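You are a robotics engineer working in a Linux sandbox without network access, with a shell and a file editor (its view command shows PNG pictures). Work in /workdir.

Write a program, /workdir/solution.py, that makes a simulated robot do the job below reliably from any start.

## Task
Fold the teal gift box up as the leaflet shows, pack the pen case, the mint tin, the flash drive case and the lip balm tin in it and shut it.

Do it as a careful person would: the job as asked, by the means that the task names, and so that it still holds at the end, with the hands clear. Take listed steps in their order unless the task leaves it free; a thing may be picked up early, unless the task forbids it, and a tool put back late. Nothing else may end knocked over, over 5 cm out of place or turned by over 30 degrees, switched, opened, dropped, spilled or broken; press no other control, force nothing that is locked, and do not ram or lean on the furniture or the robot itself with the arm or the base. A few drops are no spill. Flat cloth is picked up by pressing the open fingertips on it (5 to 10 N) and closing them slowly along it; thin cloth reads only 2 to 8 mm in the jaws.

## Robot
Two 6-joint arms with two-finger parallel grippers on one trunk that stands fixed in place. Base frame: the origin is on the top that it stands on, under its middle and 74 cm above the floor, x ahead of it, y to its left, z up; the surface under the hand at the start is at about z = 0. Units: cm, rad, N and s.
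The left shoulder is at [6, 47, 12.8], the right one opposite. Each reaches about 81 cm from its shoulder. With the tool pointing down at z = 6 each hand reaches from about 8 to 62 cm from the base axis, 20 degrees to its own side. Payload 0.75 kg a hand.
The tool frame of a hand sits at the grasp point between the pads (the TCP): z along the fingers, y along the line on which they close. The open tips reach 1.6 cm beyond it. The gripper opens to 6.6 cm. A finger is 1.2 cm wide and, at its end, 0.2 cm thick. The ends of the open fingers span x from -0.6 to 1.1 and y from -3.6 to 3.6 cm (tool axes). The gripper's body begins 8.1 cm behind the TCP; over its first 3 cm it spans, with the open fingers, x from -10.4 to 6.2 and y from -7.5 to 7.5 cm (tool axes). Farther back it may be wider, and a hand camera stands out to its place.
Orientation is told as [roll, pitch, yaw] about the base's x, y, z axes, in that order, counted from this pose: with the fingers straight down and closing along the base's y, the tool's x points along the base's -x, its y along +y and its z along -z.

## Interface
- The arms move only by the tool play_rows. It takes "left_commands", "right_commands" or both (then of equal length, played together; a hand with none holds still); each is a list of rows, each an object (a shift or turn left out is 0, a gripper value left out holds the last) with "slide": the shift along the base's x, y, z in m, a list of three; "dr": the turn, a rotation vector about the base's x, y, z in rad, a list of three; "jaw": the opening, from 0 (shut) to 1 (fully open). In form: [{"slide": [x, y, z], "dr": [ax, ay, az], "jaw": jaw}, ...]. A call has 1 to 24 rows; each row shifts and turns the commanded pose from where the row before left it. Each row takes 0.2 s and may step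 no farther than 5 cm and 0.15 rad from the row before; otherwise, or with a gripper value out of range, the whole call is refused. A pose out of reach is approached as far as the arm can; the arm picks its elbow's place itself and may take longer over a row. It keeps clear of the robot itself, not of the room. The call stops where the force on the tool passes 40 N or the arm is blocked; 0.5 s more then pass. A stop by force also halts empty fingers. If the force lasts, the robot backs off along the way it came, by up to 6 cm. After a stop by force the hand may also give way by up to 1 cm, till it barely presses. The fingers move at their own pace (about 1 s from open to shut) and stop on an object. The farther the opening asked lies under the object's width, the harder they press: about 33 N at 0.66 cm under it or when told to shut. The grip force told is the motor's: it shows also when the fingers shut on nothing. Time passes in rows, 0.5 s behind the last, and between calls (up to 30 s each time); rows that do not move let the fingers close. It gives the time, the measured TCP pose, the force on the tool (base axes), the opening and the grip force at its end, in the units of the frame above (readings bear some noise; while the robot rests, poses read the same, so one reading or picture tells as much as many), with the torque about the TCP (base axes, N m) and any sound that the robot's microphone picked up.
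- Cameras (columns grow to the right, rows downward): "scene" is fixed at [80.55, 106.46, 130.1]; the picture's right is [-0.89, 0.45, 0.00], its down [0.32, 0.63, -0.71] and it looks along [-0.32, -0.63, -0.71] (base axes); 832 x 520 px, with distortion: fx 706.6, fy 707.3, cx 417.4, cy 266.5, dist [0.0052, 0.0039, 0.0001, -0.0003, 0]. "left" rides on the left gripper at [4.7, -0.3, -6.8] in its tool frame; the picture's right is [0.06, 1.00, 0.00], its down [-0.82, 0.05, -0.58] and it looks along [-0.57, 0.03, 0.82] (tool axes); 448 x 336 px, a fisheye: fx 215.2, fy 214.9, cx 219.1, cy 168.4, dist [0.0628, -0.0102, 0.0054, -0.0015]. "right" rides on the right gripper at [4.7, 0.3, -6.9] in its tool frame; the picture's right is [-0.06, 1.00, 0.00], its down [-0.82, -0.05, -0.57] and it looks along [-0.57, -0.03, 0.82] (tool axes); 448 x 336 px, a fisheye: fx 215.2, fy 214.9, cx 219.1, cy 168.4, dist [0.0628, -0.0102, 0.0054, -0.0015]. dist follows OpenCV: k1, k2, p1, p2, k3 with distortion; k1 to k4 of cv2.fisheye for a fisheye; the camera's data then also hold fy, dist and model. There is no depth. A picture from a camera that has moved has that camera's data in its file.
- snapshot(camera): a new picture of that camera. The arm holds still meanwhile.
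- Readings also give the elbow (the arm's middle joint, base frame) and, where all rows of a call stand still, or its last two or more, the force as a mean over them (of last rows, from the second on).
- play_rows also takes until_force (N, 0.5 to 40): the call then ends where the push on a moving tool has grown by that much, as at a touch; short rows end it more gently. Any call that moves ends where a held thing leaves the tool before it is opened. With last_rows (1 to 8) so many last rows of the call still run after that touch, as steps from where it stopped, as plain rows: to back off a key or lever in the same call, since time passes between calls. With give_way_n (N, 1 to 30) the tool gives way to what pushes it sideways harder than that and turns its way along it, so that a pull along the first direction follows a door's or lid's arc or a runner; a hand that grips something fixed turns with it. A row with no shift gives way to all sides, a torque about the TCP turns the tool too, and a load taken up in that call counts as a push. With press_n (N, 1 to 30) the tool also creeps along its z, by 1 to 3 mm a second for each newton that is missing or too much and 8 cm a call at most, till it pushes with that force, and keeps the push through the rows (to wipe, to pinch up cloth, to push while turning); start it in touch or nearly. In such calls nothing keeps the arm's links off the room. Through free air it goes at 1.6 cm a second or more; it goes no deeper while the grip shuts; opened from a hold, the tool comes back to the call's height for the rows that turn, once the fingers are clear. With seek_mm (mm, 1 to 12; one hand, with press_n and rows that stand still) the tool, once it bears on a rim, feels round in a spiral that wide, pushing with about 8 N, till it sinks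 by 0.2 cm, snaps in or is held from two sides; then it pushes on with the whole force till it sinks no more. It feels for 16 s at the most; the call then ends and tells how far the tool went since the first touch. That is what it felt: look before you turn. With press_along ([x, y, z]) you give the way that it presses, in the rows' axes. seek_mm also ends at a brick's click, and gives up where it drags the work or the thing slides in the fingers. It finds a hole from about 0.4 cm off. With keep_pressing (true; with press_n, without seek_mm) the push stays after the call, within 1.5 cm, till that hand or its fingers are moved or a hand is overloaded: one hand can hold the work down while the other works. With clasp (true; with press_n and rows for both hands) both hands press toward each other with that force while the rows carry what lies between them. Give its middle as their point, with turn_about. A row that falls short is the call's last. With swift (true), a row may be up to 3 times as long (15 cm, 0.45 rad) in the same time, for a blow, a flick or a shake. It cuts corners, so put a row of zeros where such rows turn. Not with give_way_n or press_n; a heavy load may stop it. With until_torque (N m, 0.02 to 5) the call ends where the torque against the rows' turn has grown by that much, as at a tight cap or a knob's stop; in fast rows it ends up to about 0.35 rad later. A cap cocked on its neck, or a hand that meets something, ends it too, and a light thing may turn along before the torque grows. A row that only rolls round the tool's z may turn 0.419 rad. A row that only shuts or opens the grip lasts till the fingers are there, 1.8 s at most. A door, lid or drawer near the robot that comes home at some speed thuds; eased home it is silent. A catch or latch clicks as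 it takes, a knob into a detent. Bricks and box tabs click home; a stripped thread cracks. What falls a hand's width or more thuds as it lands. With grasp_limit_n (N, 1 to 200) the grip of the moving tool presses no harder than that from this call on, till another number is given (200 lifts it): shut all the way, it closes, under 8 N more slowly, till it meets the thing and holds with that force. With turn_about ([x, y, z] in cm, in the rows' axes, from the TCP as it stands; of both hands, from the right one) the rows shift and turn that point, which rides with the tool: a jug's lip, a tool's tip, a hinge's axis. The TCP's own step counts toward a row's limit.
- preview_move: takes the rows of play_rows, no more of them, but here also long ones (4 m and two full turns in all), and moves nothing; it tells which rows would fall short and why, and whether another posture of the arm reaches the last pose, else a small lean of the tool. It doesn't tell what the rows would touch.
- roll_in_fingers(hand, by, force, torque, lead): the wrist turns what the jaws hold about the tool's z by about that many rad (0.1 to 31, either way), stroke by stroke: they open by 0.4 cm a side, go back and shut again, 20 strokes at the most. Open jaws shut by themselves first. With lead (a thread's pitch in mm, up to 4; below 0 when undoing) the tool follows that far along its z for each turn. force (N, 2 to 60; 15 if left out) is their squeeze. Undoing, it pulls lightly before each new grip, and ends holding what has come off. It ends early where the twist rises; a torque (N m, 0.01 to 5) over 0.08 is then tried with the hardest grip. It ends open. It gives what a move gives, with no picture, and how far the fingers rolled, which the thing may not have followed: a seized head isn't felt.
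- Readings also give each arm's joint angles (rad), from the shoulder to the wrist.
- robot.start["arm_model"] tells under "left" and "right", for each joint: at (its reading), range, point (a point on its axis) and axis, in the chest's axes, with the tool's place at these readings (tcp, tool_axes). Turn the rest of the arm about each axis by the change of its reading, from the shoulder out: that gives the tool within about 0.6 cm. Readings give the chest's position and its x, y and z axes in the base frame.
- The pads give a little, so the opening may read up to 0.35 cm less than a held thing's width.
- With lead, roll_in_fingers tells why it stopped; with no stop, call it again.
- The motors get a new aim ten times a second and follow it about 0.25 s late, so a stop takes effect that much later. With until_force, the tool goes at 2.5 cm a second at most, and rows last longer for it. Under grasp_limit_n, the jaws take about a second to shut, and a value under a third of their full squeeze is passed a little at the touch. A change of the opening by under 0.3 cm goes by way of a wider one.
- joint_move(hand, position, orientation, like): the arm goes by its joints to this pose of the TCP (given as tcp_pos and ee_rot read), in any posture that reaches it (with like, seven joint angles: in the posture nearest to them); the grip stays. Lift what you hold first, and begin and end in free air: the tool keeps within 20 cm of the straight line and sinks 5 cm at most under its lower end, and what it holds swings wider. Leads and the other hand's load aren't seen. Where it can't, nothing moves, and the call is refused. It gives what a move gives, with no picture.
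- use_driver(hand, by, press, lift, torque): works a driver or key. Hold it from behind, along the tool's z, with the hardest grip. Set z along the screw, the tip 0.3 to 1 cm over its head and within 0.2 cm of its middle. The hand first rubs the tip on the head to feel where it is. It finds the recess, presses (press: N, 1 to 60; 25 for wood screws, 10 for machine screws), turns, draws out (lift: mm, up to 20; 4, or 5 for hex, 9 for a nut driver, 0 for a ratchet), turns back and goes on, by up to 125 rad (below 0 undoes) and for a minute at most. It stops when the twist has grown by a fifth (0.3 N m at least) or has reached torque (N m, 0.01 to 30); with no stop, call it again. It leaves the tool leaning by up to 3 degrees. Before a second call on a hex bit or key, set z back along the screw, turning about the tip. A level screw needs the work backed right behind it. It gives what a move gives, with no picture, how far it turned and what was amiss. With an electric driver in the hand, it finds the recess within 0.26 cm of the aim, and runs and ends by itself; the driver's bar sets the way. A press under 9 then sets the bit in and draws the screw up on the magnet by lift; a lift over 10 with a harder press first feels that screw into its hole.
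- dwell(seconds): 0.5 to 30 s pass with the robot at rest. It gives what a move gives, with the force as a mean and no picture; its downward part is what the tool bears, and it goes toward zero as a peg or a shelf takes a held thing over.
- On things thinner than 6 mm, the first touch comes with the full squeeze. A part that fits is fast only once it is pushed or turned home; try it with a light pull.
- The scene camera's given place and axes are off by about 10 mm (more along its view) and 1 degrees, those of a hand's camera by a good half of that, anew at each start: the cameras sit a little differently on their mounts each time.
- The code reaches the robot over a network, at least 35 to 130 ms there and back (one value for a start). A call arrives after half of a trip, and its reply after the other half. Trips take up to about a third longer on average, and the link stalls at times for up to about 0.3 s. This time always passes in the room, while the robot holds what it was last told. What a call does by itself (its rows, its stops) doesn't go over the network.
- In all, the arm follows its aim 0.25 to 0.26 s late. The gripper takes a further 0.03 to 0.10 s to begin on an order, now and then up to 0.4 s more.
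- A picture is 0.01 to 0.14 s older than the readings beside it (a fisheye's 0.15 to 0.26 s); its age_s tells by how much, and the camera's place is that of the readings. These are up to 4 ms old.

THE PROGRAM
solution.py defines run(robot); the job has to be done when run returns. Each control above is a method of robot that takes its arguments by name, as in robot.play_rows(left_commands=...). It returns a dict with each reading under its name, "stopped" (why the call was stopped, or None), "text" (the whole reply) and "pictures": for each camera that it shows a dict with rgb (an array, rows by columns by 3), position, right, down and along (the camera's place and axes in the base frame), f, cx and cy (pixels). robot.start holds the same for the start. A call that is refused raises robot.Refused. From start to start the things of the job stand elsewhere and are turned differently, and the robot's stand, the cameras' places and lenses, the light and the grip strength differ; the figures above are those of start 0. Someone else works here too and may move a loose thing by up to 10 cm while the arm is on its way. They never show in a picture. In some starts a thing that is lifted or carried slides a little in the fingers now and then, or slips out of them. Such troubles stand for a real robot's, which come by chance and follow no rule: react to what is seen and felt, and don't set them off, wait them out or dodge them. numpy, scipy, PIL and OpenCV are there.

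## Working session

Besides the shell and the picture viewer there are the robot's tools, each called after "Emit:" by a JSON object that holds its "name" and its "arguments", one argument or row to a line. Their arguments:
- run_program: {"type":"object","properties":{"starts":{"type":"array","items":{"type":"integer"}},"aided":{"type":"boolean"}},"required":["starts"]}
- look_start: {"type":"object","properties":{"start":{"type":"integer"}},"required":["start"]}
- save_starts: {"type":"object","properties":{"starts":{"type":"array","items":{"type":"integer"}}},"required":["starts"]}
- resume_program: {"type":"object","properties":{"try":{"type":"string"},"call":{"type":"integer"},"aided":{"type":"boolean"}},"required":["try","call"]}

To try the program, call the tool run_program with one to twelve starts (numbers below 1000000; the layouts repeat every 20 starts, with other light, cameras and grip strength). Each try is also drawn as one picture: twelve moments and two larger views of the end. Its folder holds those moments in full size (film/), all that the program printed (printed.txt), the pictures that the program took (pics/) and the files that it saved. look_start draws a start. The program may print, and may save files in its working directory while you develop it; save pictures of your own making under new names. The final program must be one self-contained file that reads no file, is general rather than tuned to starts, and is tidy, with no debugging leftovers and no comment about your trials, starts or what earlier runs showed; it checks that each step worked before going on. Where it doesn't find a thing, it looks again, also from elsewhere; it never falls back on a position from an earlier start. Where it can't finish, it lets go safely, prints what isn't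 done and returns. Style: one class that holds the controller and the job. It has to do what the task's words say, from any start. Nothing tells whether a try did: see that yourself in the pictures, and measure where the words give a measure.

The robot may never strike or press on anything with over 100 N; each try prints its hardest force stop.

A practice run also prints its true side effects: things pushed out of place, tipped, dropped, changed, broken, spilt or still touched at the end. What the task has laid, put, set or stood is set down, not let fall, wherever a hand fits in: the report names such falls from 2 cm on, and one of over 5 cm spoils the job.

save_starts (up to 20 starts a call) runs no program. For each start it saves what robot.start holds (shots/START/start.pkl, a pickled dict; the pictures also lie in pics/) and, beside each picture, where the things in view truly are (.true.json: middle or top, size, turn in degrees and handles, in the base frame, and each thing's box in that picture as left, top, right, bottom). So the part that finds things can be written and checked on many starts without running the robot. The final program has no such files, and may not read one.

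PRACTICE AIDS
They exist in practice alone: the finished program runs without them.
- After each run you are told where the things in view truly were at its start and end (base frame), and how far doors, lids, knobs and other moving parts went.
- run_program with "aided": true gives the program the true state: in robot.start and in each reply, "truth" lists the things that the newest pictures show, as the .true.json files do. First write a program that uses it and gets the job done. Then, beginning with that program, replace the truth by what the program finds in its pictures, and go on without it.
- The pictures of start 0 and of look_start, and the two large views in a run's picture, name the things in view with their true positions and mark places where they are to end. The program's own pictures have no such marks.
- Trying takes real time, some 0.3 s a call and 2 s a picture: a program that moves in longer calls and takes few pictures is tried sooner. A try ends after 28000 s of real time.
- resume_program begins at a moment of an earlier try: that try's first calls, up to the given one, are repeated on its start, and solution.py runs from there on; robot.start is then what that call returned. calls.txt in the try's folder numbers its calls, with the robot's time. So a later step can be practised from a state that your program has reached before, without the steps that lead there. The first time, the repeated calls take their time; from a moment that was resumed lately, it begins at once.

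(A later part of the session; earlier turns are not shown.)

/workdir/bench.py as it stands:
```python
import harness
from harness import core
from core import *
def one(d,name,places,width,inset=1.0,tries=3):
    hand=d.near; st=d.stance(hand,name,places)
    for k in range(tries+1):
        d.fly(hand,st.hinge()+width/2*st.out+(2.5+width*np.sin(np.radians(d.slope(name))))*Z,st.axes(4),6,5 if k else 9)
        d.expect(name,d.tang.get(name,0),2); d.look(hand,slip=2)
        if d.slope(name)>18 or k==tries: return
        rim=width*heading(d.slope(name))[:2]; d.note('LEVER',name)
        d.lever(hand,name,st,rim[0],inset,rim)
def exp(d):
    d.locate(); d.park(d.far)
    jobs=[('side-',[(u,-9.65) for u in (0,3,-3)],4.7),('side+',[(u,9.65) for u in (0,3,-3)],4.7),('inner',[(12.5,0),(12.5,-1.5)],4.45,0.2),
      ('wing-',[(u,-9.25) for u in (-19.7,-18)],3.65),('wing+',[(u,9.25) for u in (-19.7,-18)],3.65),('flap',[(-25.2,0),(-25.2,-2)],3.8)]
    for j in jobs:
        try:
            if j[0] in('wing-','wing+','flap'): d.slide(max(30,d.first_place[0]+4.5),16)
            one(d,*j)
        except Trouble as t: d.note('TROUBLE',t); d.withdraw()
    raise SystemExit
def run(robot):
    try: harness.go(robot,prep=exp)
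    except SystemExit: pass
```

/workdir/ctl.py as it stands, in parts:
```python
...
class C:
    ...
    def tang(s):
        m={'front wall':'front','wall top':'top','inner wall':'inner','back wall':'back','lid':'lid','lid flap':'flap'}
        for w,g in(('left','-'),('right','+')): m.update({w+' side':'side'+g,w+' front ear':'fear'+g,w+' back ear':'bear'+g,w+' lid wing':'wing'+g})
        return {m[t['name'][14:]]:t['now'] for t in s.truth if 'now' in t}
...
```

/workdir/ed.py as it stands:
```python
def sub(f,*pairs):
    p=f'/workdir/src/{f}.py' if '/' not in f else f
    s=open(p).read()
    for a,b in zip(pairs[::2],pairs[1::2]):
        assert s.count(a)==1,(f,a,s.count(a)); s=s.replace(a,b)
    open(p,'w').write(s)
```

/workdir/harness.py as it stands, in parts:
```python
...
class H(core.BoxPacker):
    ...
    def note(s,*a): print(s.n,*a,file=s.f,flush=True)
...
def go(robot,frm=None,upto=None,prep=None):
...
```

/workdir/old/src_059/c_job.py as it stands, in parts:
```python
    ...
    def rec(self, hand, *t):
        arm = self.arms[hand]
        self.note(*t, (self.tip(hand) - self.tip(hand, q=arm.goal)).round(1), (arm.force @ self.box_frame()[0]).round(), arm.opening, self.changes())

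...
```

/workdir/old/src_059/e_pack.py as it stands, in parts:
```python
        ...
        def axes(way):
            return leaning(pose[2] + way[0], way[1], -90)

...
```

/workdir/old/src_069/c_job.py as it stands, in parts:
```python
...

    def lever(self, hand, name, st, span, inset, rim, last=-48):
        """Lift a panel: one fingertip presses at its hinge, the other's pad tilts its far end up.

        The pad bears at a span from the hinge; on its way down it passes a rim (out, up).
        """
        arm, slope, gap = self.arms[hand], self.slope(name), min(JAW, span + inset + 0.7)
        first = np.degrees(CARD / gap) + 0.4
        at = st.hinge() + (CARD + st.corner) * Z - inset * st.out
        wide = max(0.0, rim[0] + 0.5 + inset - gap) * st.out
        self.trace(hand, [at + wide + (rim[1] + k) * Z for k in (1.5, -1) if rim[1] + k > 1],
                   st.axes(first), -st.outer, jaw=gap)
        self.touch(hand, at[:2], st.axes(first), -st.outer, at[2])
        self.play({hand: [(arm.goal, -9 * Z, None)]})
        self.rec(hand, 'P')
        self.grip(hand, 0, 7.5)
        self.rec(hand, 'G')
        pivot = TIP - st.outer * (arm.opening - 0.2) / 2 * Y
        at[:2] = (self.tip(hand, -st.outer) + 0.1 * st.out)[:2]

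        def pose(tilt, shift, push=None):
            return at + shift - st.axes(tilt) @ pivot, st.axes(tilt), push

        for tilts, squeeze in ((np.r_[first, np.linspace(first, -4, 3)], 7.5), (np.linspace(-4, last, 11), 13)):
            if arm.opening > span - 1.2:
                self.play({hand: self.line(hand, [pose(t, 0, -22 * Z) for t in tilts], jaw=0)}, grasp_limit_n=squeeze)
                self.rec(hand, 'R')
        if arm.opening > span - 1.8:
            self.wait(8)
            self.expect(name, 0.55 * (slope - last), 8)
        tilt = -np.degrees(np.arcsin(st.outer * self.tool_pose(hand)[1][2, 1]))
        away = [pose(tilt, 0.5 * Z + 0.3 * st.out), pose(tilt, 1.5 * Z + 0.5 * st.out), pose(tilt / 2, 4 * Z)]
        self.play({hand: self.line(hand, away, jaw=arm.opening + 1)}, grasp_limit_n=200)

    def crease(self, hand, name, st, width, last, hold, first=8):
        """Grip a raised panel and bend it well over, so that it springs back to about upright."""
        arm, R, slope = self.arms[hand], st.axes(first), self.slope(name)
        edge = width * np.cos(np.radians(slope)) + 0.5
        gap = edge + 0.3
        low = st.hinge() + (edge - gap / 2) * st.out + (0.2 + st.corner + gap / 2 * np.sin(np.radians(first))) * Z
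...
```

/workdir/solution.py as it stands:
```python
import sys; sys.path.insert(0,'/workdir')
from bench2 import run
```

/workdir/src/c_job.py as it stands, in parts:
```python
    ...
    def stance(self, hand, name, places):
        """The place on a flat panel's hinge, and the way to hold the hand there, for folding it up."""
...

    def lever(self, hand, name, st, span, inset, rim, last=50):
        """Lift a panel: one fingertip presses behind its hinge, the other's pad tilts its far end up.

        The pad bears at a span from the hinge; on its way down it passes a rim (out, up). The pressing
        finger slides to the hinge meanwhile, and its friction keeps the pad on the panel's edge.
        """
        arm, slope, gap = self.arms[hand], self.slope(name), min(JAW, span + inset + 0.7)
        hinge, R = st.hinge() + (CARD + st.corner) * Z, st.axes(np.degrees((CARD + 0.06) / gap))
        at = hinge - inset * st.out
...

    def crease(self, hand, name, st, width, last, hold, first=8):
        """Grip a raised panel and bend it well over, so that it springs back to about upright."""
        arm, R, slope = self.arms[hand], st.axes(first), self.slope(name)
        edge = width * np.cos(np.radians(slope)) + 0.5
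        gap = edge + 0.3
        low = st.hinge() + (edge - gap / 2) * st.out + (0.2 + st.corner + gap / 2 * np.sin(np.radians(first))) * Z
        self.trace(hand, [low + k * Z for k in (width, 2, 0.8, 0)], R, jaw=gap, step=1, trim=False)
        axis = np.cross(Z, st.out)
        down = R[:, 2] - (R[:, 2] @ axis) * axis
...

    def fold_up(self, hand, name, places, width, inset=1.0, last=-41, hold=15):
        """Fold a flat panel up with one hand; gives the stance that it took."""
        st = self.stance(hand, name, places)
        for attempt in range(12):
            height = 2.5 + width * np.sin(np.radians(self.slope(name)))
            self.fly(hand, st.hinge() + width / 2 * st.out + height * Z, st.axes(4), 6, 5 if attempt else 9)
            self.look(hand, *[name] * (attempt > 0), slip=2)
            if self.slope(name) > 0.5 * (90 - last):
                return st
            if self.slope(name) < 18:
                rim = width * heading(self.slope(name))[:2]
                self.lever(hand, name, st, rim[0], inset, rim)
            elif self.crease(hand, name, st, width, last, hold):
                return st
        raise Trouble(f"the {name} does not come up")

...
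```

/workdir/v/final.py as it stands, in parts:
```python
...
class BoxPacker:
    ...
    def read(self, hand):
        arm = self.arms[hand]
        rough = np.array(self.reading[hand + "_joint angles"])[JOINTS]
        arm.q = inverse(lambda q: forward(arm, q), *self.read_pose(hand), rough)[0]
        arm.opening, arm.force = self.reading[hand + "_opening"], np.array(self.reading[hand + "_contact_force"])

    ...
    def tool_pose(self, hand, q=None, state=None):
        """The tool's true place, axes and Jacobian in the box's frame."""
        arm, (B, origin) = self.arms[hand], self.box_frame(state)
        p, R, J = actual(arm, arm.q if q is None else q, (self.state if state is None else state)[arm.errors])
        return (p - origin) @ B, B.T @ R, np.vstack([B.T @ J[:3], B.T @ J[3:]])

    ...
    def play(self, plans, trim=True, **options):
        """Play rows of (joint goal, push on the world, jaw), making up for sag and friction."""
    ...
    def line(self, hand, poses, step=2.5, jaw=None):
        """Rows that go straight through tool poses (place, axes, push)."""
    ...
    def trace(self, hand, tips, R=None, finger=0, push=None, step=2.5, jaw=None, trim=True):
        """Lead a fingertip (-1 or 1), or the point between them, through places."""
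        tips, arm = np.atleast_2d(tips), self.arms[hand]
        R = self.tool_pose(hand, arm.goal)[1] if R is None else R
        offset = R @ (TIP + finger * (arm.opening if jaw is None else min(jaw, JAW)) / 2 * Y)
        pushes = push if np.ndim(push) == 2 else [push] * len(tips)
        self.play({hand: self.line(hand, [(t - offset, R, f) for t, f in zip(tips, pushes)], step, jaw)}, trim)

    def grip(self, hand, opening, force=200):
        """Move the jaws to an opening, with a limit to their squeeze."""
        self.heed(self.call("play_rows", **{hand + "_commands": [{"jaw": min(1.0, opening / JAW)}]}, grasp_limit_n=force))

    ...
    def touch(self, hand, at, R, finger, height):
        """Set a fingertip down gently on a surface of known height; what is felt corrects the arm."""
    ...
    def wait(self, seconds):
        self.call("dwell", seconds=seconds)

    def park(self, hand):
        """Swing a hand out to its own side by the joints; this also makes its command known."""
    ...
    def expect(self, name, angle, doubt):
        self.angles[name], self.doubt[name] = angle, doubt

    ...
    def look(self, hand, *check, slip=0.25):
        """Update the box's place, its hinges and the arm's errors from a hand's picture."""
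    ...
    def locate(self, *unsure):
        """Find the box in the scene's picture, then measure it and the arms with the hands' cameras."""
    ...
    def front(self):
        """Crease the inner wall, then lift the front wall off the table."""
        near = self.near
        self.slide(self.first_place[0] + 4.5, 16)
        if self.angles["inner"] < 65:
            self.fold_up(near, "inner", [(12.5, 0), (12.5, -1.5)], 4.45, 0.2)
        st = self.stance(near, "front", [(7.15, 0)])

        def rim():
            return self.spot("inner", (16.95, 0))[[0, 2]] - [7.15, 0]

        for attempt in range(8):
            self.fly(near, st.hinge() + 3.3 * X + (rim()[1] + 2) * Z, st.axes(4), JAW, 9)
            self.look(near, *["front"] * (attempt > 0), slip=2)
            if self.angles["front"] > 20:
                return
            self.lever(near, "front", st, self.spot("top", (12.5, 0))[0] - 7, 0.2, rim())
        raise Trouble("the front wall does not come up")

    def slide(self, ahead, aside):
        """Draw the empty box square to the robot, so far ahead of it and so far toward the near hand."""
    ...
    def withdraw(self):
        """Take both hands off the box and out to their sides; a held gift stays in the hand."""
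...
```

```bash
cd /workdir && cp old/src_069/c_job.py src/c_job.py && python3 - <<'EOF'
from ed import sub
s=open('src/c_job.py').read()
a=s.index('    def lever('); b=s.index('    def crease(')
new='''    def lever(self, hand, name, st, span, inset, rim, last=-48):
        """Lift a panel: one fingertip presses behind its hinge, the other's pad tilts its far end up.

        The pad bears at a span from the hinge; on its way down it passes a rim (out, up). The squeeze
        stays light until the panel is steep enough to keep the pressing finger from sliding onto it.
        """
        arm, slope, gap = self.arms[hand], self.slope(name), min(JAW, span + inset + 0.7)
        first, snug = np.degrees(CARD / gap) + 0.3, span + max(0.75 * inset, inset - 0.3)
        at = st.hinge() + (CARD + st.corner) * Z - inset * st.out
        wide = max(0.0, rim[0] + 0.5 + inset - gap) * st.out

        def pose(tilt, opening, shift=0, push=None):
            return at + shift - st.axes(tilt) @ (TIP - st.outer * opening / 2 * Y), st.axes(tilt), push

        self.trace(hand, [at + wide + (rim[1] + k) * Z for k in (1.5, -1) if rim[1] + k > 1],
                   st.axes(first), -st.outer, jaw=gap)
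        self.touch(hand, at[:2], st.axes(first), -st.outer, at[2])
        self.play({hand: [(arm.goal, -7 * Z, None)] + self.line(hand, [pose(first + 0.3, snug, 0, -7 * Z)], 0.2, snug)},
                  grasp_limit_n=10)
        self.rec(hand, 'P')
        self.play({hand: [(arm.goal, -force * Z, None) for force in (14, 20)]})
        self.grip(hand, 0, 7.5)
        self.rec(hand, 'G')
        at[:2] = self.tip(hand, -st.outer)[:2]
        for tilts, squeeze in ((first - np.array([1, 2.5, 4.5, 7, 10, 13, 16, 19, 22]), 7.5), (np.linspace(-22, last, 7), 12)):
            if arm.opening > span - 1.0:
                pushes = np.interp(tilts, (last, -22), (15, 22))
                poses = [pose(tilt, arm.opening - 0.1, 0, -push * Z) for tilt, push in zip(tilts, pushes)]
                self.play({hand: self.line(hand, poses, jaw=0)}, grasp_limit_n=squeeze)
                self.rec(hand, 'R')
        if arm.opening > span - 1.8:
            self.wait(8)
            self.expect(name, 0.55 * (slope - last), 8)
        tilt = -np.degrees(np.arcsin(st.outer * self.tool_pose(hand)[1][2, 1]))
        away = [pose(t, arm.opening, up * Z + out * st.out) for t, up, out in ((tilt, 0.5, 0.3), (tilt, 1.5, 0.5), (tilt / 2, 4, 0))]
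        self.play({hand: self.line(hand, away, jaw=arm.opening + 1)}, grasp_limit_n=200)

'''
open('src/c_job.py','w').write(s[:a]+new+s[b:])
sub('c_job','def fold_up(self, hand, name, places, width, inset=1.0,','def fold_up(self, hand, name, places, width, inset=1.2,')
sub('d_job','4.45, 0.2)','4.45, 0.4)','[0] - 7, 0.2, rim())','[0] - 7, 0.3, rim())')
sub('/workdir/bench.py','inset=1.0,tries','inset=1.2,tries','4.45,0.2)','4.45,0.4)',"d.note('TROUBLE',t); d.withdraw()","d.note('TROUBLE',t); d.withdraw(); d.angles.update({k:v for k,v in d.tang.items()})")
EOF
sed -i "s/if re.match(r'\\\\d+ G ',l):/if re.match(r'\\\\d+ P ',l):/" LV; grep -n "P ',l" LV; printf "import sys; sys.path.insert(0,'/workdir')\nfrom bench import run\n" > solution.py; python3 -c "import solution"
```

```text
7:        if re.match(r'\d+ P ',l):
```

Emit:
{"name": "run_program", "arguments": {
  "starts": [16,8,4],
  "aided": true
}}

```text
start 16: the program ran to its end; ended at 422 s after 238 calls; force stops 1, the hardest at 46 N; side effects: none; picture: runs/072_start16/film.png
truly, at the start (base frame, cm): teal gift box middle [25.0, -17.0, 0.2], turned 90.0 degrees; pen case middle [22.0, 34.1, 1.4], turned -19.0 degrees; teal gift box inside top [24.8, -17.0, 0.3], turned 90.0 degrees; mint tin middle [15.5, 28.3, 1.3], turned -19.0 degrees; flash drive case middle [23.7, 25.6, 1.4], turned -19.0 degrees; lip balm tin middle [17.2, 19.7, 1.4], turned -19.0 degrees; teal gift box right side middle [25.0, -5.0, 0.2], turned to 0.0 degrees (shut 90.0, open 0.0); teal gift box right front ear middle [34.7, -5.0, 0.2], turned to -0.0 degrees (shut 90.0, open 0.0); teal gift box right back ear middle [15.5, -5.0, 0.2], turned to 0.0 degrees (shut 90.0, open 0.0); teal gift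 box front wall middle [34.5, -17.0, 0.2], turned to -0.0 degrees (shut 90.0, open 0.0); teal gift box wall top middle [37.2, -17.0, 0.2], turned to -0.0 degrees (shut 90.0, open 0.0); teal gift box inner wall middle [39.8, -17.0, 0.2], turned to 0.0 degrees (shut 90.0, open 0.0); teal gift box back wall middle [15.4, -17.0, 0.2], turned to -0.0 degrees (shut 90.0, open 0.0); teal gift box right lid wing middle [6.2, -6.0, 0.2], turned to 0.0 degrees (shut 90.0, open 0.0); gift tray middle [19.5, 26.5, 0.6], turned -19.0 degrees; teal gift box lid middle [6.4, -17.0, 0.2], turned to 0.0 degrees (shut 90.0, open 0.0)
truly, at the end (base frame, cm): teal gift box middle [30.5, -16.9, 0.2], turned 94.0 degrees; pen case middle [22.0, 34.1, 1.4], turned -19.0 degrees; teal gift box inside top [30.3, -16.9, 0.3], turned 94.0 degrees; mint tin middle [15.5, 28.3, 1.3], turned -19.0 degrees; flash drive case middle [23.7, 25.6, 1.4], turned -19.0 degrees; lip balm tin middle [17.2, 19.7, 1.4], turned -19.0 degrees; teal gift box lid flap middle [3.8, -18.9, 1.1], turned to 31.0 degrees (shut 90.0, open 0.0); teal gift box lid middle [12.0, -18.3, 0.2], turned to 0.0 degrees (shut 90.0, open 0.0); teal gift box right lid wing middle [10.9, -7.7, 1.2], turned to 36.6 degrees (shut 90.0, open 0.0); teal gift box left lid wing middle [12.6, -29.3, 0.2], turned to 0.3 degrees (shut 90.0, open 0.0); teal gift box back wall middle [21.0, -17.6, 0.2], turned to 0.0 degrees (shut 90.0, open 0.0); gift box leaflet middle [-19.2, -15.3, 13.3], turned 93.0 degrees; teal gift box right back ear middle [20.2, -6.1, 1.5], turned to 0.2 degrees (shut 90.0, open 0.0); teal gift box left back ear middle [22.0, -29.4, 1.1], turned to 0.0 degrees (shut 90.0, open 0.0); teal gift box right side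 middle [29.6, -5.3, 1.5], turned to 34.6 degrees (shut 90.0, open 0.0); teal gift box left side middle [31.4, -28.7, 1.1], turned to 24.6 degrees (shut 90.0, open 0.0)
truly, parts that move: teal gift box right side turns from 90 (shut) to 0 (open) degrees: 0 at the start, 0 to 63.9 on the way, 34.6 at the end; teal gift box right front ear turns from 90 (shut) to 0 (open) degrees: -0 at the start, -0 to -0 on the way, 0 at the end; teal gift box right back ear turns from 90 (shut) to 0 (open) degrees: 0 at the start, 0 to 0.2 on the way, 0.2 at the end; teal gift box front wall turns from 90 (shut) to 0 (open) degrees: -0 at the start, -0.3 to 0.3 on the way, 0.1 at the end; teal gift box wall top turns from 90 (shut) to 0 (open) degrees: -0 at the start, -0.3 to 9.9 on the way, -0.3 at the end; teal gift box inner wall turns from 90 (shut) to 0 (open) degrees: 0 at the start, 0 to 47.6 on the way, 23.8 at the end; teal gift box back wall turns from 90 (shut) to 0 (open) degrees: -0 at the start, -0.1 to 0.1 on the way, 0 at the end; teal gift box right lid wing turns from 90 (shut) to 0 (open) degrees: 0 at the start, 0 to 65.8 on the way, 36.6 at the end

start 8: the program ran to its end; ended at 468 s after 273 calls; force stops 1, the hardest at 40 N; side effects: none; picture: runs/072_start8/film.png
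truly, at the start (base frame, cm): teal gift box middle [20.0, -12.0, 0.2], turned 90.0 degrees; pen case middle [22.8, 31.9, 1.4], turned 10.0 degrees; teal gift box inside top [19.8, -12.0, 0.3], turned 90.0 degrees; mint tin middle [19.9, 23.8, 1.3], turned 10.0 degrees; flash drive case middle [28.4, 25.3, 1.4], turned 10.0 degrees; lip balm tin middle [25.5, 16.9, 1.4], turned 10.0 degrees; teal gift box left front ear middle [29.7, -24.0, 0.2], turned to -0.0 degrees (shut 90.0, open 0.0); gift tray middle [24.3, 24.0, 0.6], turned 10.0 degrees; teal gift box left side middle [20.0, -24.0, 0.2], turned to 0.0 degrees (shut 90.0, open 0.0); teal gift box inner wall middle [34.8, -12.0, 0.2], turned to 0.0 degrees (shut 90.0, open 0.0); teal gift box wall top middle [32.2, -12.0, 0.2], turned to -0.0 degrees (shut 90.0, open 0.0); teal gift box front wall middle [29.5, -12.0, 0.2], turned to -0.0 degrees (shut 90.0, open 0.0); teal gift box left back ear middle [10.5, -24.0, 0.2], turned to 0.0 degrees (shut 90.0, open 0.0); teal gift box right front ear middle [29.7, 0.0, 0.2], turned to -0.0 degrees (shut 90.0, open 0.0)
truly, at the end (base frame, cm): teal gift box middle [27.4, -17.5, 0.2], turned 96.0 degrees; pen case middle [22.8, 31.9, 1.4], turned 10.0 degrees; teal gift box inside top [27.2, -17.5, 0.3], turned 96.0 degrees; mint tin middle [19.9, 23.8, 1.3], turned 10.0 degrees; flash drive case middle [28.4, 25.3, 1.4], turned 10.0 degrees; lip balm tin middle [25.5, 16.9, 1.4], turned 10.0 degrees; teal gift box lid flap middle [0.5, -20.4, 0.2], turned to 0.2 degrees (shut 90.0, open 0.0); teal gift box lid middle [9.0, -19.5, 0.2], turned to -0.0 degrees (shut 90.0, open 0.0); teal gift box right lid wing middle [7.5, -8.9, 1.1], turned to 30.8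 degrees (shut 90.0, open 0.0); teal gift box left lid wing middle [9.9, -30.5, 0.2], turned to 1.1 degrees (shut 90.0, open 0.0); teal gift box back wall middle [17.9, -18.5, 0.2], turned to 0.0 degrees (shut 90.0, open 0.0); teal gift box right back ear middle [16.7, -6.9, 1.3], turned to 0.2 degrees (shut 90.0, open 0.0); teal gift box left back ear middle [19.3, -30.4, 0.7], turned to 0.0 degrees (shut 90.0, open 0.0); gift box leaflet middle [-25.8, -8.6, 13.3], turned 92.0 degrees; teal gift box right side middle [26.1, -5.9, 1.3], turned to 29.5 degrees (shut 90.0, open 0.0); teal gift box left side middle [28.7, -29.4, 0.7], turned to 14.2 degrees (shut 90.0, open 0.0)
truly, parts that move: teal gift box left front ear turns from 90 (shut) to 0 (open) degrees: -0 at the start, -0 to -0 on the way, -0 at the end; teal gift box left side turns from 90 (shut) to 0 (open) degrees: 0 at the start, 0 to 29.5 on the way, 14.2 at the end; teal gift box inner wall turns from 90 (shut) to 0 (open) degrees: 0 at the start, 0 to 47.1 on the way, 23.4 at the end; teal gift box wall top turns from 90 (shut) to 0 (open) degrees: -0 at the start, -0.4 to 9.3 on the way, -0.4 at the end; teal gift box front wall turns from 90 (shut) to 0 (open) degrees: -0 at the start, -0.4 to 0.4 on the way, 0 at the end; teal gift box left back ear turns from 90 (shut) to 0 (open) degrees: 0 at the start, 0 to 0.1 on the way, 0 at the end; teal gift box right front ear turns from 90 (shut) to 0 (open) degrees: -0 at the start, -0 to -0 on the way, -0 at the end; teal gift box left lid wing turns from 90 (shut) to 0 (open) degrees: 0 at the start, 0 to 1.2 on the way, 1.1 at the end

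start 4: the program ran to its end; ended at 477 s after 280 calls; force stops 0; side effects: none; picture: runs/072_start4/film.png
truly, at the start (base frame, cm): teal gift box middle [20.0, -17.0, 0.2], turned 90.0 degrees; pen case middle [25.7, 21.4, 1.4], turned -115.0 degrees; teal gift box inside top [19.8, -17.0, 0.3], turned 90.0 degrees; mint tin middle [20.7, 28.5, 1.3], turned -115.0 degrees; flash drive case middle [17.1, 20.7, 1.4], turned -115.0 degrees; lip balm tin middle [11.9, 27.8, 1.4], turned -115.0 degrees; teal gift box right front ear middle [29.7, -5.0, 0.2], turned to -0.0 degrees (shut 90.0, open 0.0); teal gift box inner wall middle [34.8, -17.0, 0.2], turned to 0.0 degrees (shut 90.0, open 0.0); teal gift box wall top middle [32.2, -17.0, 0.2], turned to -0.0 degrees (shut 90.0, open 0.0); teal gift box front wall middle [29.5, -17.0, 0.2], turned to -0.0 degrees (shut 90.0, open 0.0); teal gift box right side middle [20.0, -5.0, 0.2], turned to 0.0 degrees (shut 90.0, open 0.0); teal gift box left front ear middle [29.7, -29.0, 0.2], turned to -0.0 degrees (shut 90.0, open 0.0); teal gift box right back ear middle [10.5, -5.0, 0.2], turned to 0.0 degrees (shut 90.0, open 0.0); teal gift box back wall middle [10.4, -17.0, 0.2], turned to -0.0 degrees (shut 90.0, open 0.0); gift tray middle [18.4, 24.8, 0.6], turned -115.0 degrees; teal gift box left side middle [20.0, -29.0, 0.2], turned to 0.0 degrees (shut 90.0, open 0.0)
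truly, at the end (base frame, cm): teal gift box middle [28.0, -17.3, 0.2], turned 96.0 degrees; pen case middle [25.7, 21.4, 1.4], turned -115.0 degrees; teal gift box inside top [27.9, -17.3, 0.3], turned 96.0 degrees; mint tin middle [20.7, 28.5, 1.3], turned -115.0 degrees; flash drive case middle [17.1, 20.7, 1.4], turned -115.0 degrees; lip balm tin middle [11.9, 27.8, 1.4], turned -115.0 degrees; teal gift box lid flap middle [1.1, -20.1, 0.2], turned to 0.2 degrees (shut 90.0, open 0.0); teal gift box lid middle [9.6, -19.2, 0.2], turned to 0.0 degrees (shut 90.0, open 0.0); teal gift box right lid wing middle [8.2, -8.5, 1.0], turned to 27.8 degrees (shut 90.0, open 0.0); teal gift box left lid wing middle [10.4, -30.1, 0.3], turned to 5.0 degrees (shut 90.0, open 0.0); teal gift box back wall middle [18.6, -18.3, 0.2], turned to 0.0 degrees (shut 90.0, open 0.0); teal gift box right back ear middle [17.4, -6.6, 1.3], turned to 0.0 degrees (shut 90.0, open 0.0); teal gift box left back ear middle [19.9, -30.2, 0.2], turned to 0.1 degrees (shut 90.0, open 0.0); gift box leaflet middle [-26.8, -9.3, 13.3], turned 91.0 degrees; teal gift box right side middle [26.9, -5.6, 1.3], turned to 28.9 degrees (shut 90.0, open 0.0); teal gift box left side middle [29.3, -29.3, 0.2], turned to 0.6 degrees (shut 90.0, open 0.0)
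truly, parts that move: teal gift box right front ear turns from 90 (shut) to 0 (open) degrees: -0 at the start, -0 to -0 on the way, -0 at the end; teal gift box inner wall turns from 90 (shut) to 0 (open) degrees: 0 at the start, 0 to 45.2 on the way, 22.1 at the end; teal gift box wall top turns from 90 (shut) to 0 (open) degrees: -0 at the start, -0.5 to 9.5 on the way, -0.5 at the end; teal gift box front wall turns from 90 (shut) to 0 (open) degrees: -0 at the start, -0.2 to 0.1 on the way, 0 at the end; teal gift box right side turns from 90 (shut) to 0 (open) degrees: 0 at the start, 0 to 55.7 on the way, 28.9 at the end; teal gift box left front ear turns from 90 (shut) to 0 (open) degrees: -0 at the start, -0 to -0 on the way, 0 at the end; teal gift box right back ear turns from 90 (shut) to 0 (open) degrees: 0 at the start, 0 to 0.1 on the way, 0 at the end; teal gift box back wall turns from 90 (shut) to 0 (open) degrees: -0 at the start, -0.1 to 0.1 on the way, 0 at the end
```

```bash
cd /workdir && ./LV 3
```

```text
## 072_start16
   26 0.21 | 5.84 5.8 3.86 0.01 | Fz 16.29.12.1. |  | 24.9, -17.9, 89.0
   39 0.11 | 5.72 5.72 5.56 4.79 | Fz 16.30.18.17. | s-=26 s-=57 s-=51 s-=25 | 24.9, -17.3, 89.0
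   57 0.24 | 5.78 5.57 5.39 0.02 | Fz 12.22.13.2. | s+=26 s+=13 | 24.9, -17.7, 90.0
   71 0.06 | 5.69 5.49 5.16 4.16 | Fz 10.22.12.16. | s+=39 s+=64 s+=35 | 24.7, -18.7, 91.0
   90 0.11 | 4.91 4.96 2.84 | Fz 13.20.13. |  | 24.8, -18.8, 91.0
   104 0.03 | 4.74 4.71 4.71 4.21 | Fz 11.21.13.17. | inner=13 inner=44 inner=48 inner=24 | 24.6, -18.8, 90.0
   140 0.01 | 5.22 | Fz 27. |  | 28.8, -16.6, 90.0
   141 TROUBLE a move ended early (stopped in row 2 (right hand): the force on the tool passed its limit at 46 N (the readings are from after the stop); 
   165 0.01 | 4.59 4.53 4.35 0.79 | Fz 2.24.11.4. | w+=25 w+=15 | 29.0, -17.1, 92.0
   179 0.04 | 4.66 4.44 4.15 3.4 | Fz -0.21.11.19. | w+=41 w+=66 w+=37 | 29.4, -17.5, 94.0
   215 -0.05 | 4.88 4.85 4.67 1.8 | Fz 10.23.17.2. | flap=26 flap=9 | 29.6, -17.1, 94.0
   229 0.04 | 5.14 4.81 4.58 3.66 | Fz 12.21.18.14. | flap=36 flap=64 flap=61 flap=31 | 30.5, -16.9, 94.0
## 072_start4
   26 0.22 | 5.72 5.72 4.12 0.0 | Fz 10.24.8.1. |  | 19.9, -18.2, 88.0
   39 0.05 | 5.63 5.62 3.86 0.03 | Fz 7.27.8.1. |  | 19.7, -19.1, 87.0
   53 0.13 | 5.56 5.51 3.95 0.02 | Fz 10.22.8.2. |  | 19.6, -19.9, 86.0
   71 0.31 | 5.75 5.71 5.53 0.0 | Fz 14.20.13.3. | s+=26 s+=7 | 19.7, -19.6, 87.0
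   85 0.11 | 5.6 5.01 4.89 4.3 | Fz -0.19.12.17. | s+=30 s+=55 s+=30 | 19.5, -20.7, 86.0
   104 0.04 | 4.81 4.72 4.65 4.19 | Fz 2.22.12.16. | inner=13 inner=42 inner=45 inner=22 | 19.3, -20.6, 86.0
   140 -0.0 | 4.72 4.72 3.2 0.01 | Fz 14.31.9.1. |  | 28.6, -16.9, 90.0
   154 0.04 | 4.66 4.61 3.28 0.01 | Fz 14.30.10.1. |  | 28.5, -17.4, 91.0
   168 -0.01 | 4.6 4.57 3.47 0.0 | Fz 9.26.11.0. | w-=5 | 28.4, -17.8, 93.0
   204 0.05 | 4.63 4.37 4.26 0.0 | Fz 1.18.13.2. | w+=24 w+=6 | 29.5, -16.6, 93.0
   218 0.03 | 4.58 4.49 4.33 3.5 | Fz 3.25.14.14. | w+=31 w+=52 w+=28 | 29.8, -16.7, 94.0
   244 -0.02 | 4.7 4.65 3.09 0.02 | Fz 8.20.12.2. |  | 29.0, -17.0, 95.0
   258 0.01 | 4.82 4.53 2.58 | Fz 8.19.10. |  | 28.6, -17.2, 95.0
   272 0.06 | 4.72 4.42 2.74 | Fz 7.21.10. |  | 28.0, -17.3, 96.0
## 072_start8
   26 0.29 | 5.91 5.82 4.62 0.0 | Fz 19.27.14.1. |  | 20.0, -13.0, 89.0
   39 0.15 | 5.65 5.63 3.79 0.01 | Fz 9.24.10.2. | s-=3 | 20.0, -13.9, 88.0
   52 0.09 | 5.74 5.72 5.52 2.52 | Fz 9.26.18.1. | s-=30 s-=14 | 20.0, -13.4, 88.0
   69 0.3 | 5.58 5.16 5.06 0.46 | Fz 2.19.13.-0. | s+=23 s+=7 | 20.0, -14.1, 88.0
   83 0.13 | 5.61 5.29 5.12 4.13 | Fz 1.20.12.7. | s+=31 s+=56 s+=30 | 20.0, -15.2, 89.0
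   102 0.08 | 4.83 4.65 4.6 4.19 | Fz 14.22.13.19. | inner=13 inner=43 inner=47 inner=24 | 20.0, -15.3, 88.0
   148 0.04 | 4.77 4.76 2.39 | Fz 18.39.6. | w-=1 | 28.5, -17.0, 91.0
   162 0.0 | 5.07 | Fz 25. |  | 
   164 TROUBLE a move ended early (stopped in row 1 (right hand): the force on the tool passed its limit at 40 N (the readings are from after the stop); 
   187 0.08 | 4.55 4.44 4.33 0.02 | Fz 2.22.13.4. | w+=25 w+=9 | 28.6, -17.7, 93.0
   201 0.06 | 4.56 4.51 4.34 3.44 | Fz 2.20.11.16. | w+=34 w+=57 w+=31 | 29.1, -18.2, 95.0
   237 0.12 | 4.9 4.6 2.93 0.0 | Fz 5.20.14.1. |  | 28.9, -17.1, 95.0
   251 0.0 | 4.78 4.75 2.78 | Fz 10.25.12. |  | 28.1, -17.3, 96.0
   265 -0.03 | 4.8 4.78 3.04 0.02 | Fz 12.29.12.1. |  | 27.4, -17.5, 96.0
```

```bash
cd /workdir && cat > bench2.py <<'EOF'
import harness
from harness import core
from core import *
def trial(d,name,st,span,inset,tag,again=False,bias=.3,rows=(1,2.5,4.5,7,10,13),S=7.5,pre=.3,lim=10,P=22):
    hand=d.near; arm=d.arms[hand]
    d.fly(hand,st.hinge()+span/2*st.out+2.5*Z,st.axes(4),6,4); d.expect(name,d.tang.get(name,0),2); d.look(hand,slip=2)
    gap=min(JAW,span+inset+.7); first,snug=np.degrees(CARD/gap)+bias,span+inset-pre; at=st.hinge()+(CARD+st.corner)*Z-inset*st.out; o=[]
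    def log(t): o.append('%s %.2f/%.0f/%.0f z%.2f,%.2f'%(t,arm.opening,d.reading[hand+'_finger_force'],arm.force[2],d.tip(hand,-st.outer)[2],d.tip(hand,st.outer)[2]))
    def pose(tilt,opening,shift=0,push=None): return at+shift-st.axes(tilt)@(TIP-st.outer*opening/2*Y),st.axes(tilt),push
    d.trace(hand,at+1.5*Z,st.axes(first),-st.outer,jaw=gap); d.touch(hand,at[:2],st.axes(first),-st.outer,at[2])
    d.play({hand:[(arm.goal,-7*Z,None)]+d.line(hand,[pose(first+.3,snug,0,-7*Z)],.2,snug)},grasp_limit_n=lim); log('P')
    d.play({hand:[(arm.goal,-f*Z,None) for f in(14,20)]}); d.grip(hand,0,S); log('G')
    at[:2]=d.tip(hand,-st.outer)[:2]
    d.play({hand:d.line(hand,[pose(first-t,arm.opening-.1,0,-P*Z) for t in rows],jaw=0)},**({'grasp_limit_n':S} if again else {})); log('R')
    d.note('X',name,tag,*o,'ang',d.tang[name],d.tbox[:2])
    d.play({hand:d.line(hand,[(d.tool_pose(hand)[0]+3*Z,d.tool_pose(hand)[1],None)],jaw=6)},grasp_limit_n=200)
def exp(d):
    d.locate(); d.park(d.far); name='side-'
    for k in range(2):
        d.slide(22,13); st=d.stance(d.near,name,[(0,-9.65)])
        for tag,kw in(('A',dict(again=True)),('B',{}),('C',dict(bias=1.2)),('D',dict(rows=(.3,.6,1,1.5,2,2.5,3,4,5,7,10,13))),('E',dict(pre=.6,lim=200))):
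            try: trial(d,name,st,4.7,1.2,tag,**kw)
            except Trouble as t: d.note('X TROUBLE',t); d.withdraw()
    raise SystemExit
def run(robot):
    try: harness.go(robot,prep=exp)
    except SystemExit: pass
EOF
printf "import sys; sys.path.insert(0,'/workdir')\nfrom bench2 import run\n" > solution.py; python3 -c "import solution"
```

```text
(no output)
```

Emit:
{"name": "run_program", "arguments": {
  "starts": [4],
  "aided": true
}}

```text
start 4: the program ran to its end; ended at 245 s after 165 calls; force stops 0; side effects: none; picture: runs/073_start4/film.png
truly, at the start (base frame, cm): teal gift box middle [20.0, -17.0, 0.2], turned 90.0 degrees; pen case middle [25.7, 21.4, 1.4], turned -115.0 degrees; teal gift box inside top [19.8, -17.0, 0.3], turned 90.0 degrees; mint tin middle [20.7, 28.5, 1.3], turned -115.0 degrees; flash drive case middle [17.1, 20.7, 1.4], turned -115.0 degrees; lip balm tin middle [11.9, 27.8, 1.4], turned -115.0 degrees; teal gift box right front ear middle [29.7, -5.0, 0.2], turned to -0.0 degrees (shut 90.0, open 0.0); teal gift box inner wall middle [34.8, -17.0, 0.2], turned to 0.0 degrees (shut 90.0, open 0.0); teal gift box wall top middle [32.2, -17.0, 0.2], turned to -0.0 degrees (shut 90.0, open 0.0); teal gift box front wall middle [29.5, -17.0, 0.2], turned to -0.0 degrees (shut 90.0, open 0.0); teal gift box right side middle [20.0, -5.0, 0.2], turned to 0.0 degrees (shut 90.0, open 0.0); teal gift box left front ear middle [29.7, -29.0, 0.2], turned to -0.0 degrees (shut 90.0, open 0.0); teal gift box right back ear middle [10.5, -5.0, 0.2], turned to 0.0 degrees (shut 90.0, open 0.0); teal gift box back wall middle [10.4, -17.0, 0.2], turned to -0.0 degrees (shut 90.0, open 0.0);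 gift tray middle [18.4, 24.8, 0.6], turned -115.0 degrees; teal gift box left side middle [20.0, -29.0, 0.2], turned to 0.0 degrees (shut 90.0, open 0.0)
truly, at the end (base frame, cm): teal gift box middle [20.4, -14.2, 0.2], turned 86.0 degrees; pen case middle [25.7, 21.4, 1.4], turned -115.0 degrees; teal gift box inside top [20.2, -14.2, 0.3], turned 86.0 degrees; mint tin middle [20.7, 28.5, 1.3], turned -115.0 degrees; flash drive case middle [17.1, 20.7, 1.4], turned -115.0 degrees; teal gift box left side middle [19.5, -26.2, 0.2], turned to 1.1 degrees (shut 90.0, open 0.0); teal gift box left front ear middle [29.3, -26.9, 0.2], turned to 0.2 degrees (shut 90.0, open 0.0); teal gift box left back ear middle [10.1, -25.5, 0.2], turned to 0.2 degrees (shut 90.0, open 0.0); teal gift box front wall middle [29.9, -14.9, 0.2], turned to 0.0 degrees (shut 90.0, open 0.0); teal gift box back wall middle [10.9, -13.5, 0.2], turned to 0.0 degrees (shut 90.0, open 0.0); teal gift box wall top middle [32.6, -15.1, 0.2], turned to -0.0 degrees (shut 90.0, open 0.0); teal gift box inner wall middle [35.2, -15.3, 0.2], turned to -0.0 degrees (shut 90.0, open 0.0); teal gift box left lid wing middle [0.8, -23.8, 0.2], turned to 0.1 degrees (shut 90.0, open 0.0); teal gift box lid middle [1.9, -12.8, 0.2], turned to 0.0 degrees (shut 90.0, open 0.0); teal gift box right side middle [21.3, -2.2, 0.2], turned to 0.3 degrees (shut 90.0, open 0.0); teal gift box right front ear middle [31.0, -2.9, 0.2], turned to 0.0 degrees (shut 90.0, open 0.0)
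truly, parts that move: teal gift box right front ear turns from 90 (shut) to 0 (open) degrees: -0 at the start, -0 to -0 on the way, 0 at the end; teal gift box inner wall turns from 90 (shut) to 0 (open) degrees: 0 at the start, 0 to 0 on the way, -0 at the end; teal gift box wall top turns from 90 (shut) to 0 (open) degrees: -0 at the start, -0 to -0 on the way, -0 at the end; teal gift box front wall turns from 90 (shut) to 0 (open) degrees: -0 at the start, -0 to 0.2 on the way, 0 at the end; teal gift box right side turns from 90 (shut) to 0 (open) degrees: 0 at the start, 0 to 0.3 on the way, 0.3 at the end; teal gift box left front ear turns from 90 (shut) to 0 (open) degrees: -0 at the start, -0 to 0.2 on the way, 0.2 at the end; teal gift box right back ear turns from 90 (shut) to 0 (open) degrees: 0 at the start, 0 to 0.1 on the way, 0.1 at the end; teal gift box back wall turns from 90 (shut) to 0 (open) degrees: -0 at the start, -0 to 0.1 on the way, 0 at the end
```

```bash
cd /workdir && d=$(ls -d runs/* | tail -1); grep -E "^[0-9]+ (X)" $d/log.txt | cut -d' ' -f3- | cut -c1-150
```

```text
side- A P 5.61/0/9 z0.24,-0.02 G 5.74/6/25 z0.22,-0.05 R 5.38/6/16 z0.27,1.17 ang 14.6 (21.9, -13.6)
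side- B P 5.67/0/13 z0.25,-0.02 G 5.72/6/30 z0.25,-0.03 R 4.66/1/11 z0.26,1.06 ang 0.1 (21.7, -13.9)
side- C P 5.77/5/14 z0.16,-0.12 G 5.66/6/27 z0.15,-0.12 R 5.43/6/14 z0.17,1.04 ang 14.1 (21.6, -14.1)
side- D P 5.77/1/10 z0.25,-0.03 G 5.65/7/26 z0.23,-0.03 R 5.12/0/12 z0.27,1.12 ang 0.0 (21.4, -14.3)
side- E P 5.30/0/8 z0.19,-0.07 G 5.28/6/20 z0.18,-0.08 R 5.18/6/15 z0.22,1.10 ang 14.4 (21.2, -14.1)
side- A P 5.60/0/8 z0.26,-0.00 G 5.56/6/20 z0.24,-0.02 R 5.46/6/15 z0.26,1.20 ang 15.3 (21.0, -14.0)
side- B P 5.72/0/9 z0.21,-0.06 G 5.62/6/20 z0.19,-0.07 R 5.53/6/12 z0.20,1.16 ang 15.4 (20.9, -14.0)
side- C P 5.83/5/12 z0.19,-0.13 G 5.63/6/26 z0.12,-0.15 R 4.05/1/11 z0.15,0.77 ang 0.6 (20.8, -14.7)
side- D P 5.53/0/7 z0.22,-0.02 G 5.36/6/21 z0.21,-0.05 R 5.26/6/14 z0.23,1.14 ang 15.4 (20.5, -14.4)
side- E P 5.39/2/5 z0.20,-0.05 G 5.38/6/21 z0.18,-0.07 R 5.31/6/14 z0.20,1.10 ang 15.3 (20.5, -14.2)
```

```bash
cd /workdir && python3 - <<'EOF'
from ed import sub
s=open('src/c_job.py').read()
a=s.index("        self.play({hand: [(arm.goal, -7 * Z, None)] + self.line"); b=s.index("        if arm.opening > span - 1.8:")
new='''        self.play({hand: self.line(hand, [pose(first + 0.4, snug, 0, -2 * Z)], 0.2, snug)}, grasp_limit_n=16)
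        self.rec(hand, 'P')
        for force in (12, 20):
            if arm.force[2] < 18:
                self.play({hand: [(arm.goal, -force * Z, None)]})
        self.grip(hand, 0, 7.5)
        self.rec(hand, 'G')
        at[:2] = self.tip(hand, -st.outer)[:2]
        tilts = np.r_[first - 1, first - 2.5, np.linspace(first - 4.5, last, 14)]
        poses = [pose(tilt, arm.opening - 0.1, 0, -np.interp(tilt, (last, -20), (19, 23)) * Z) for tilt in tilts]
        self.play({hand: self.line(hand, poses, jaw=0)})
        self.rec(hand, 'R')
'''
open('src/c_job.py','w').write(s[:a]+new+s[b:])
sub('c_job','span + max(0.75 * inset, inset - 0.3)','span + inset / 2','rim, last=-48):','rim, last=-44):',
'''The squeeze
        stays light until the panel is steep enough to keep the pressing finger from sliding onto it.''','''The squeeze
        is light, so that the pressing finger does not slide.''')
EOF
printf "import sys; sys.path.insert(0,'/workdir')\nfrom bench import run\n" > solution.py; python3 -c "import solution"
```

```text
(no output)
```

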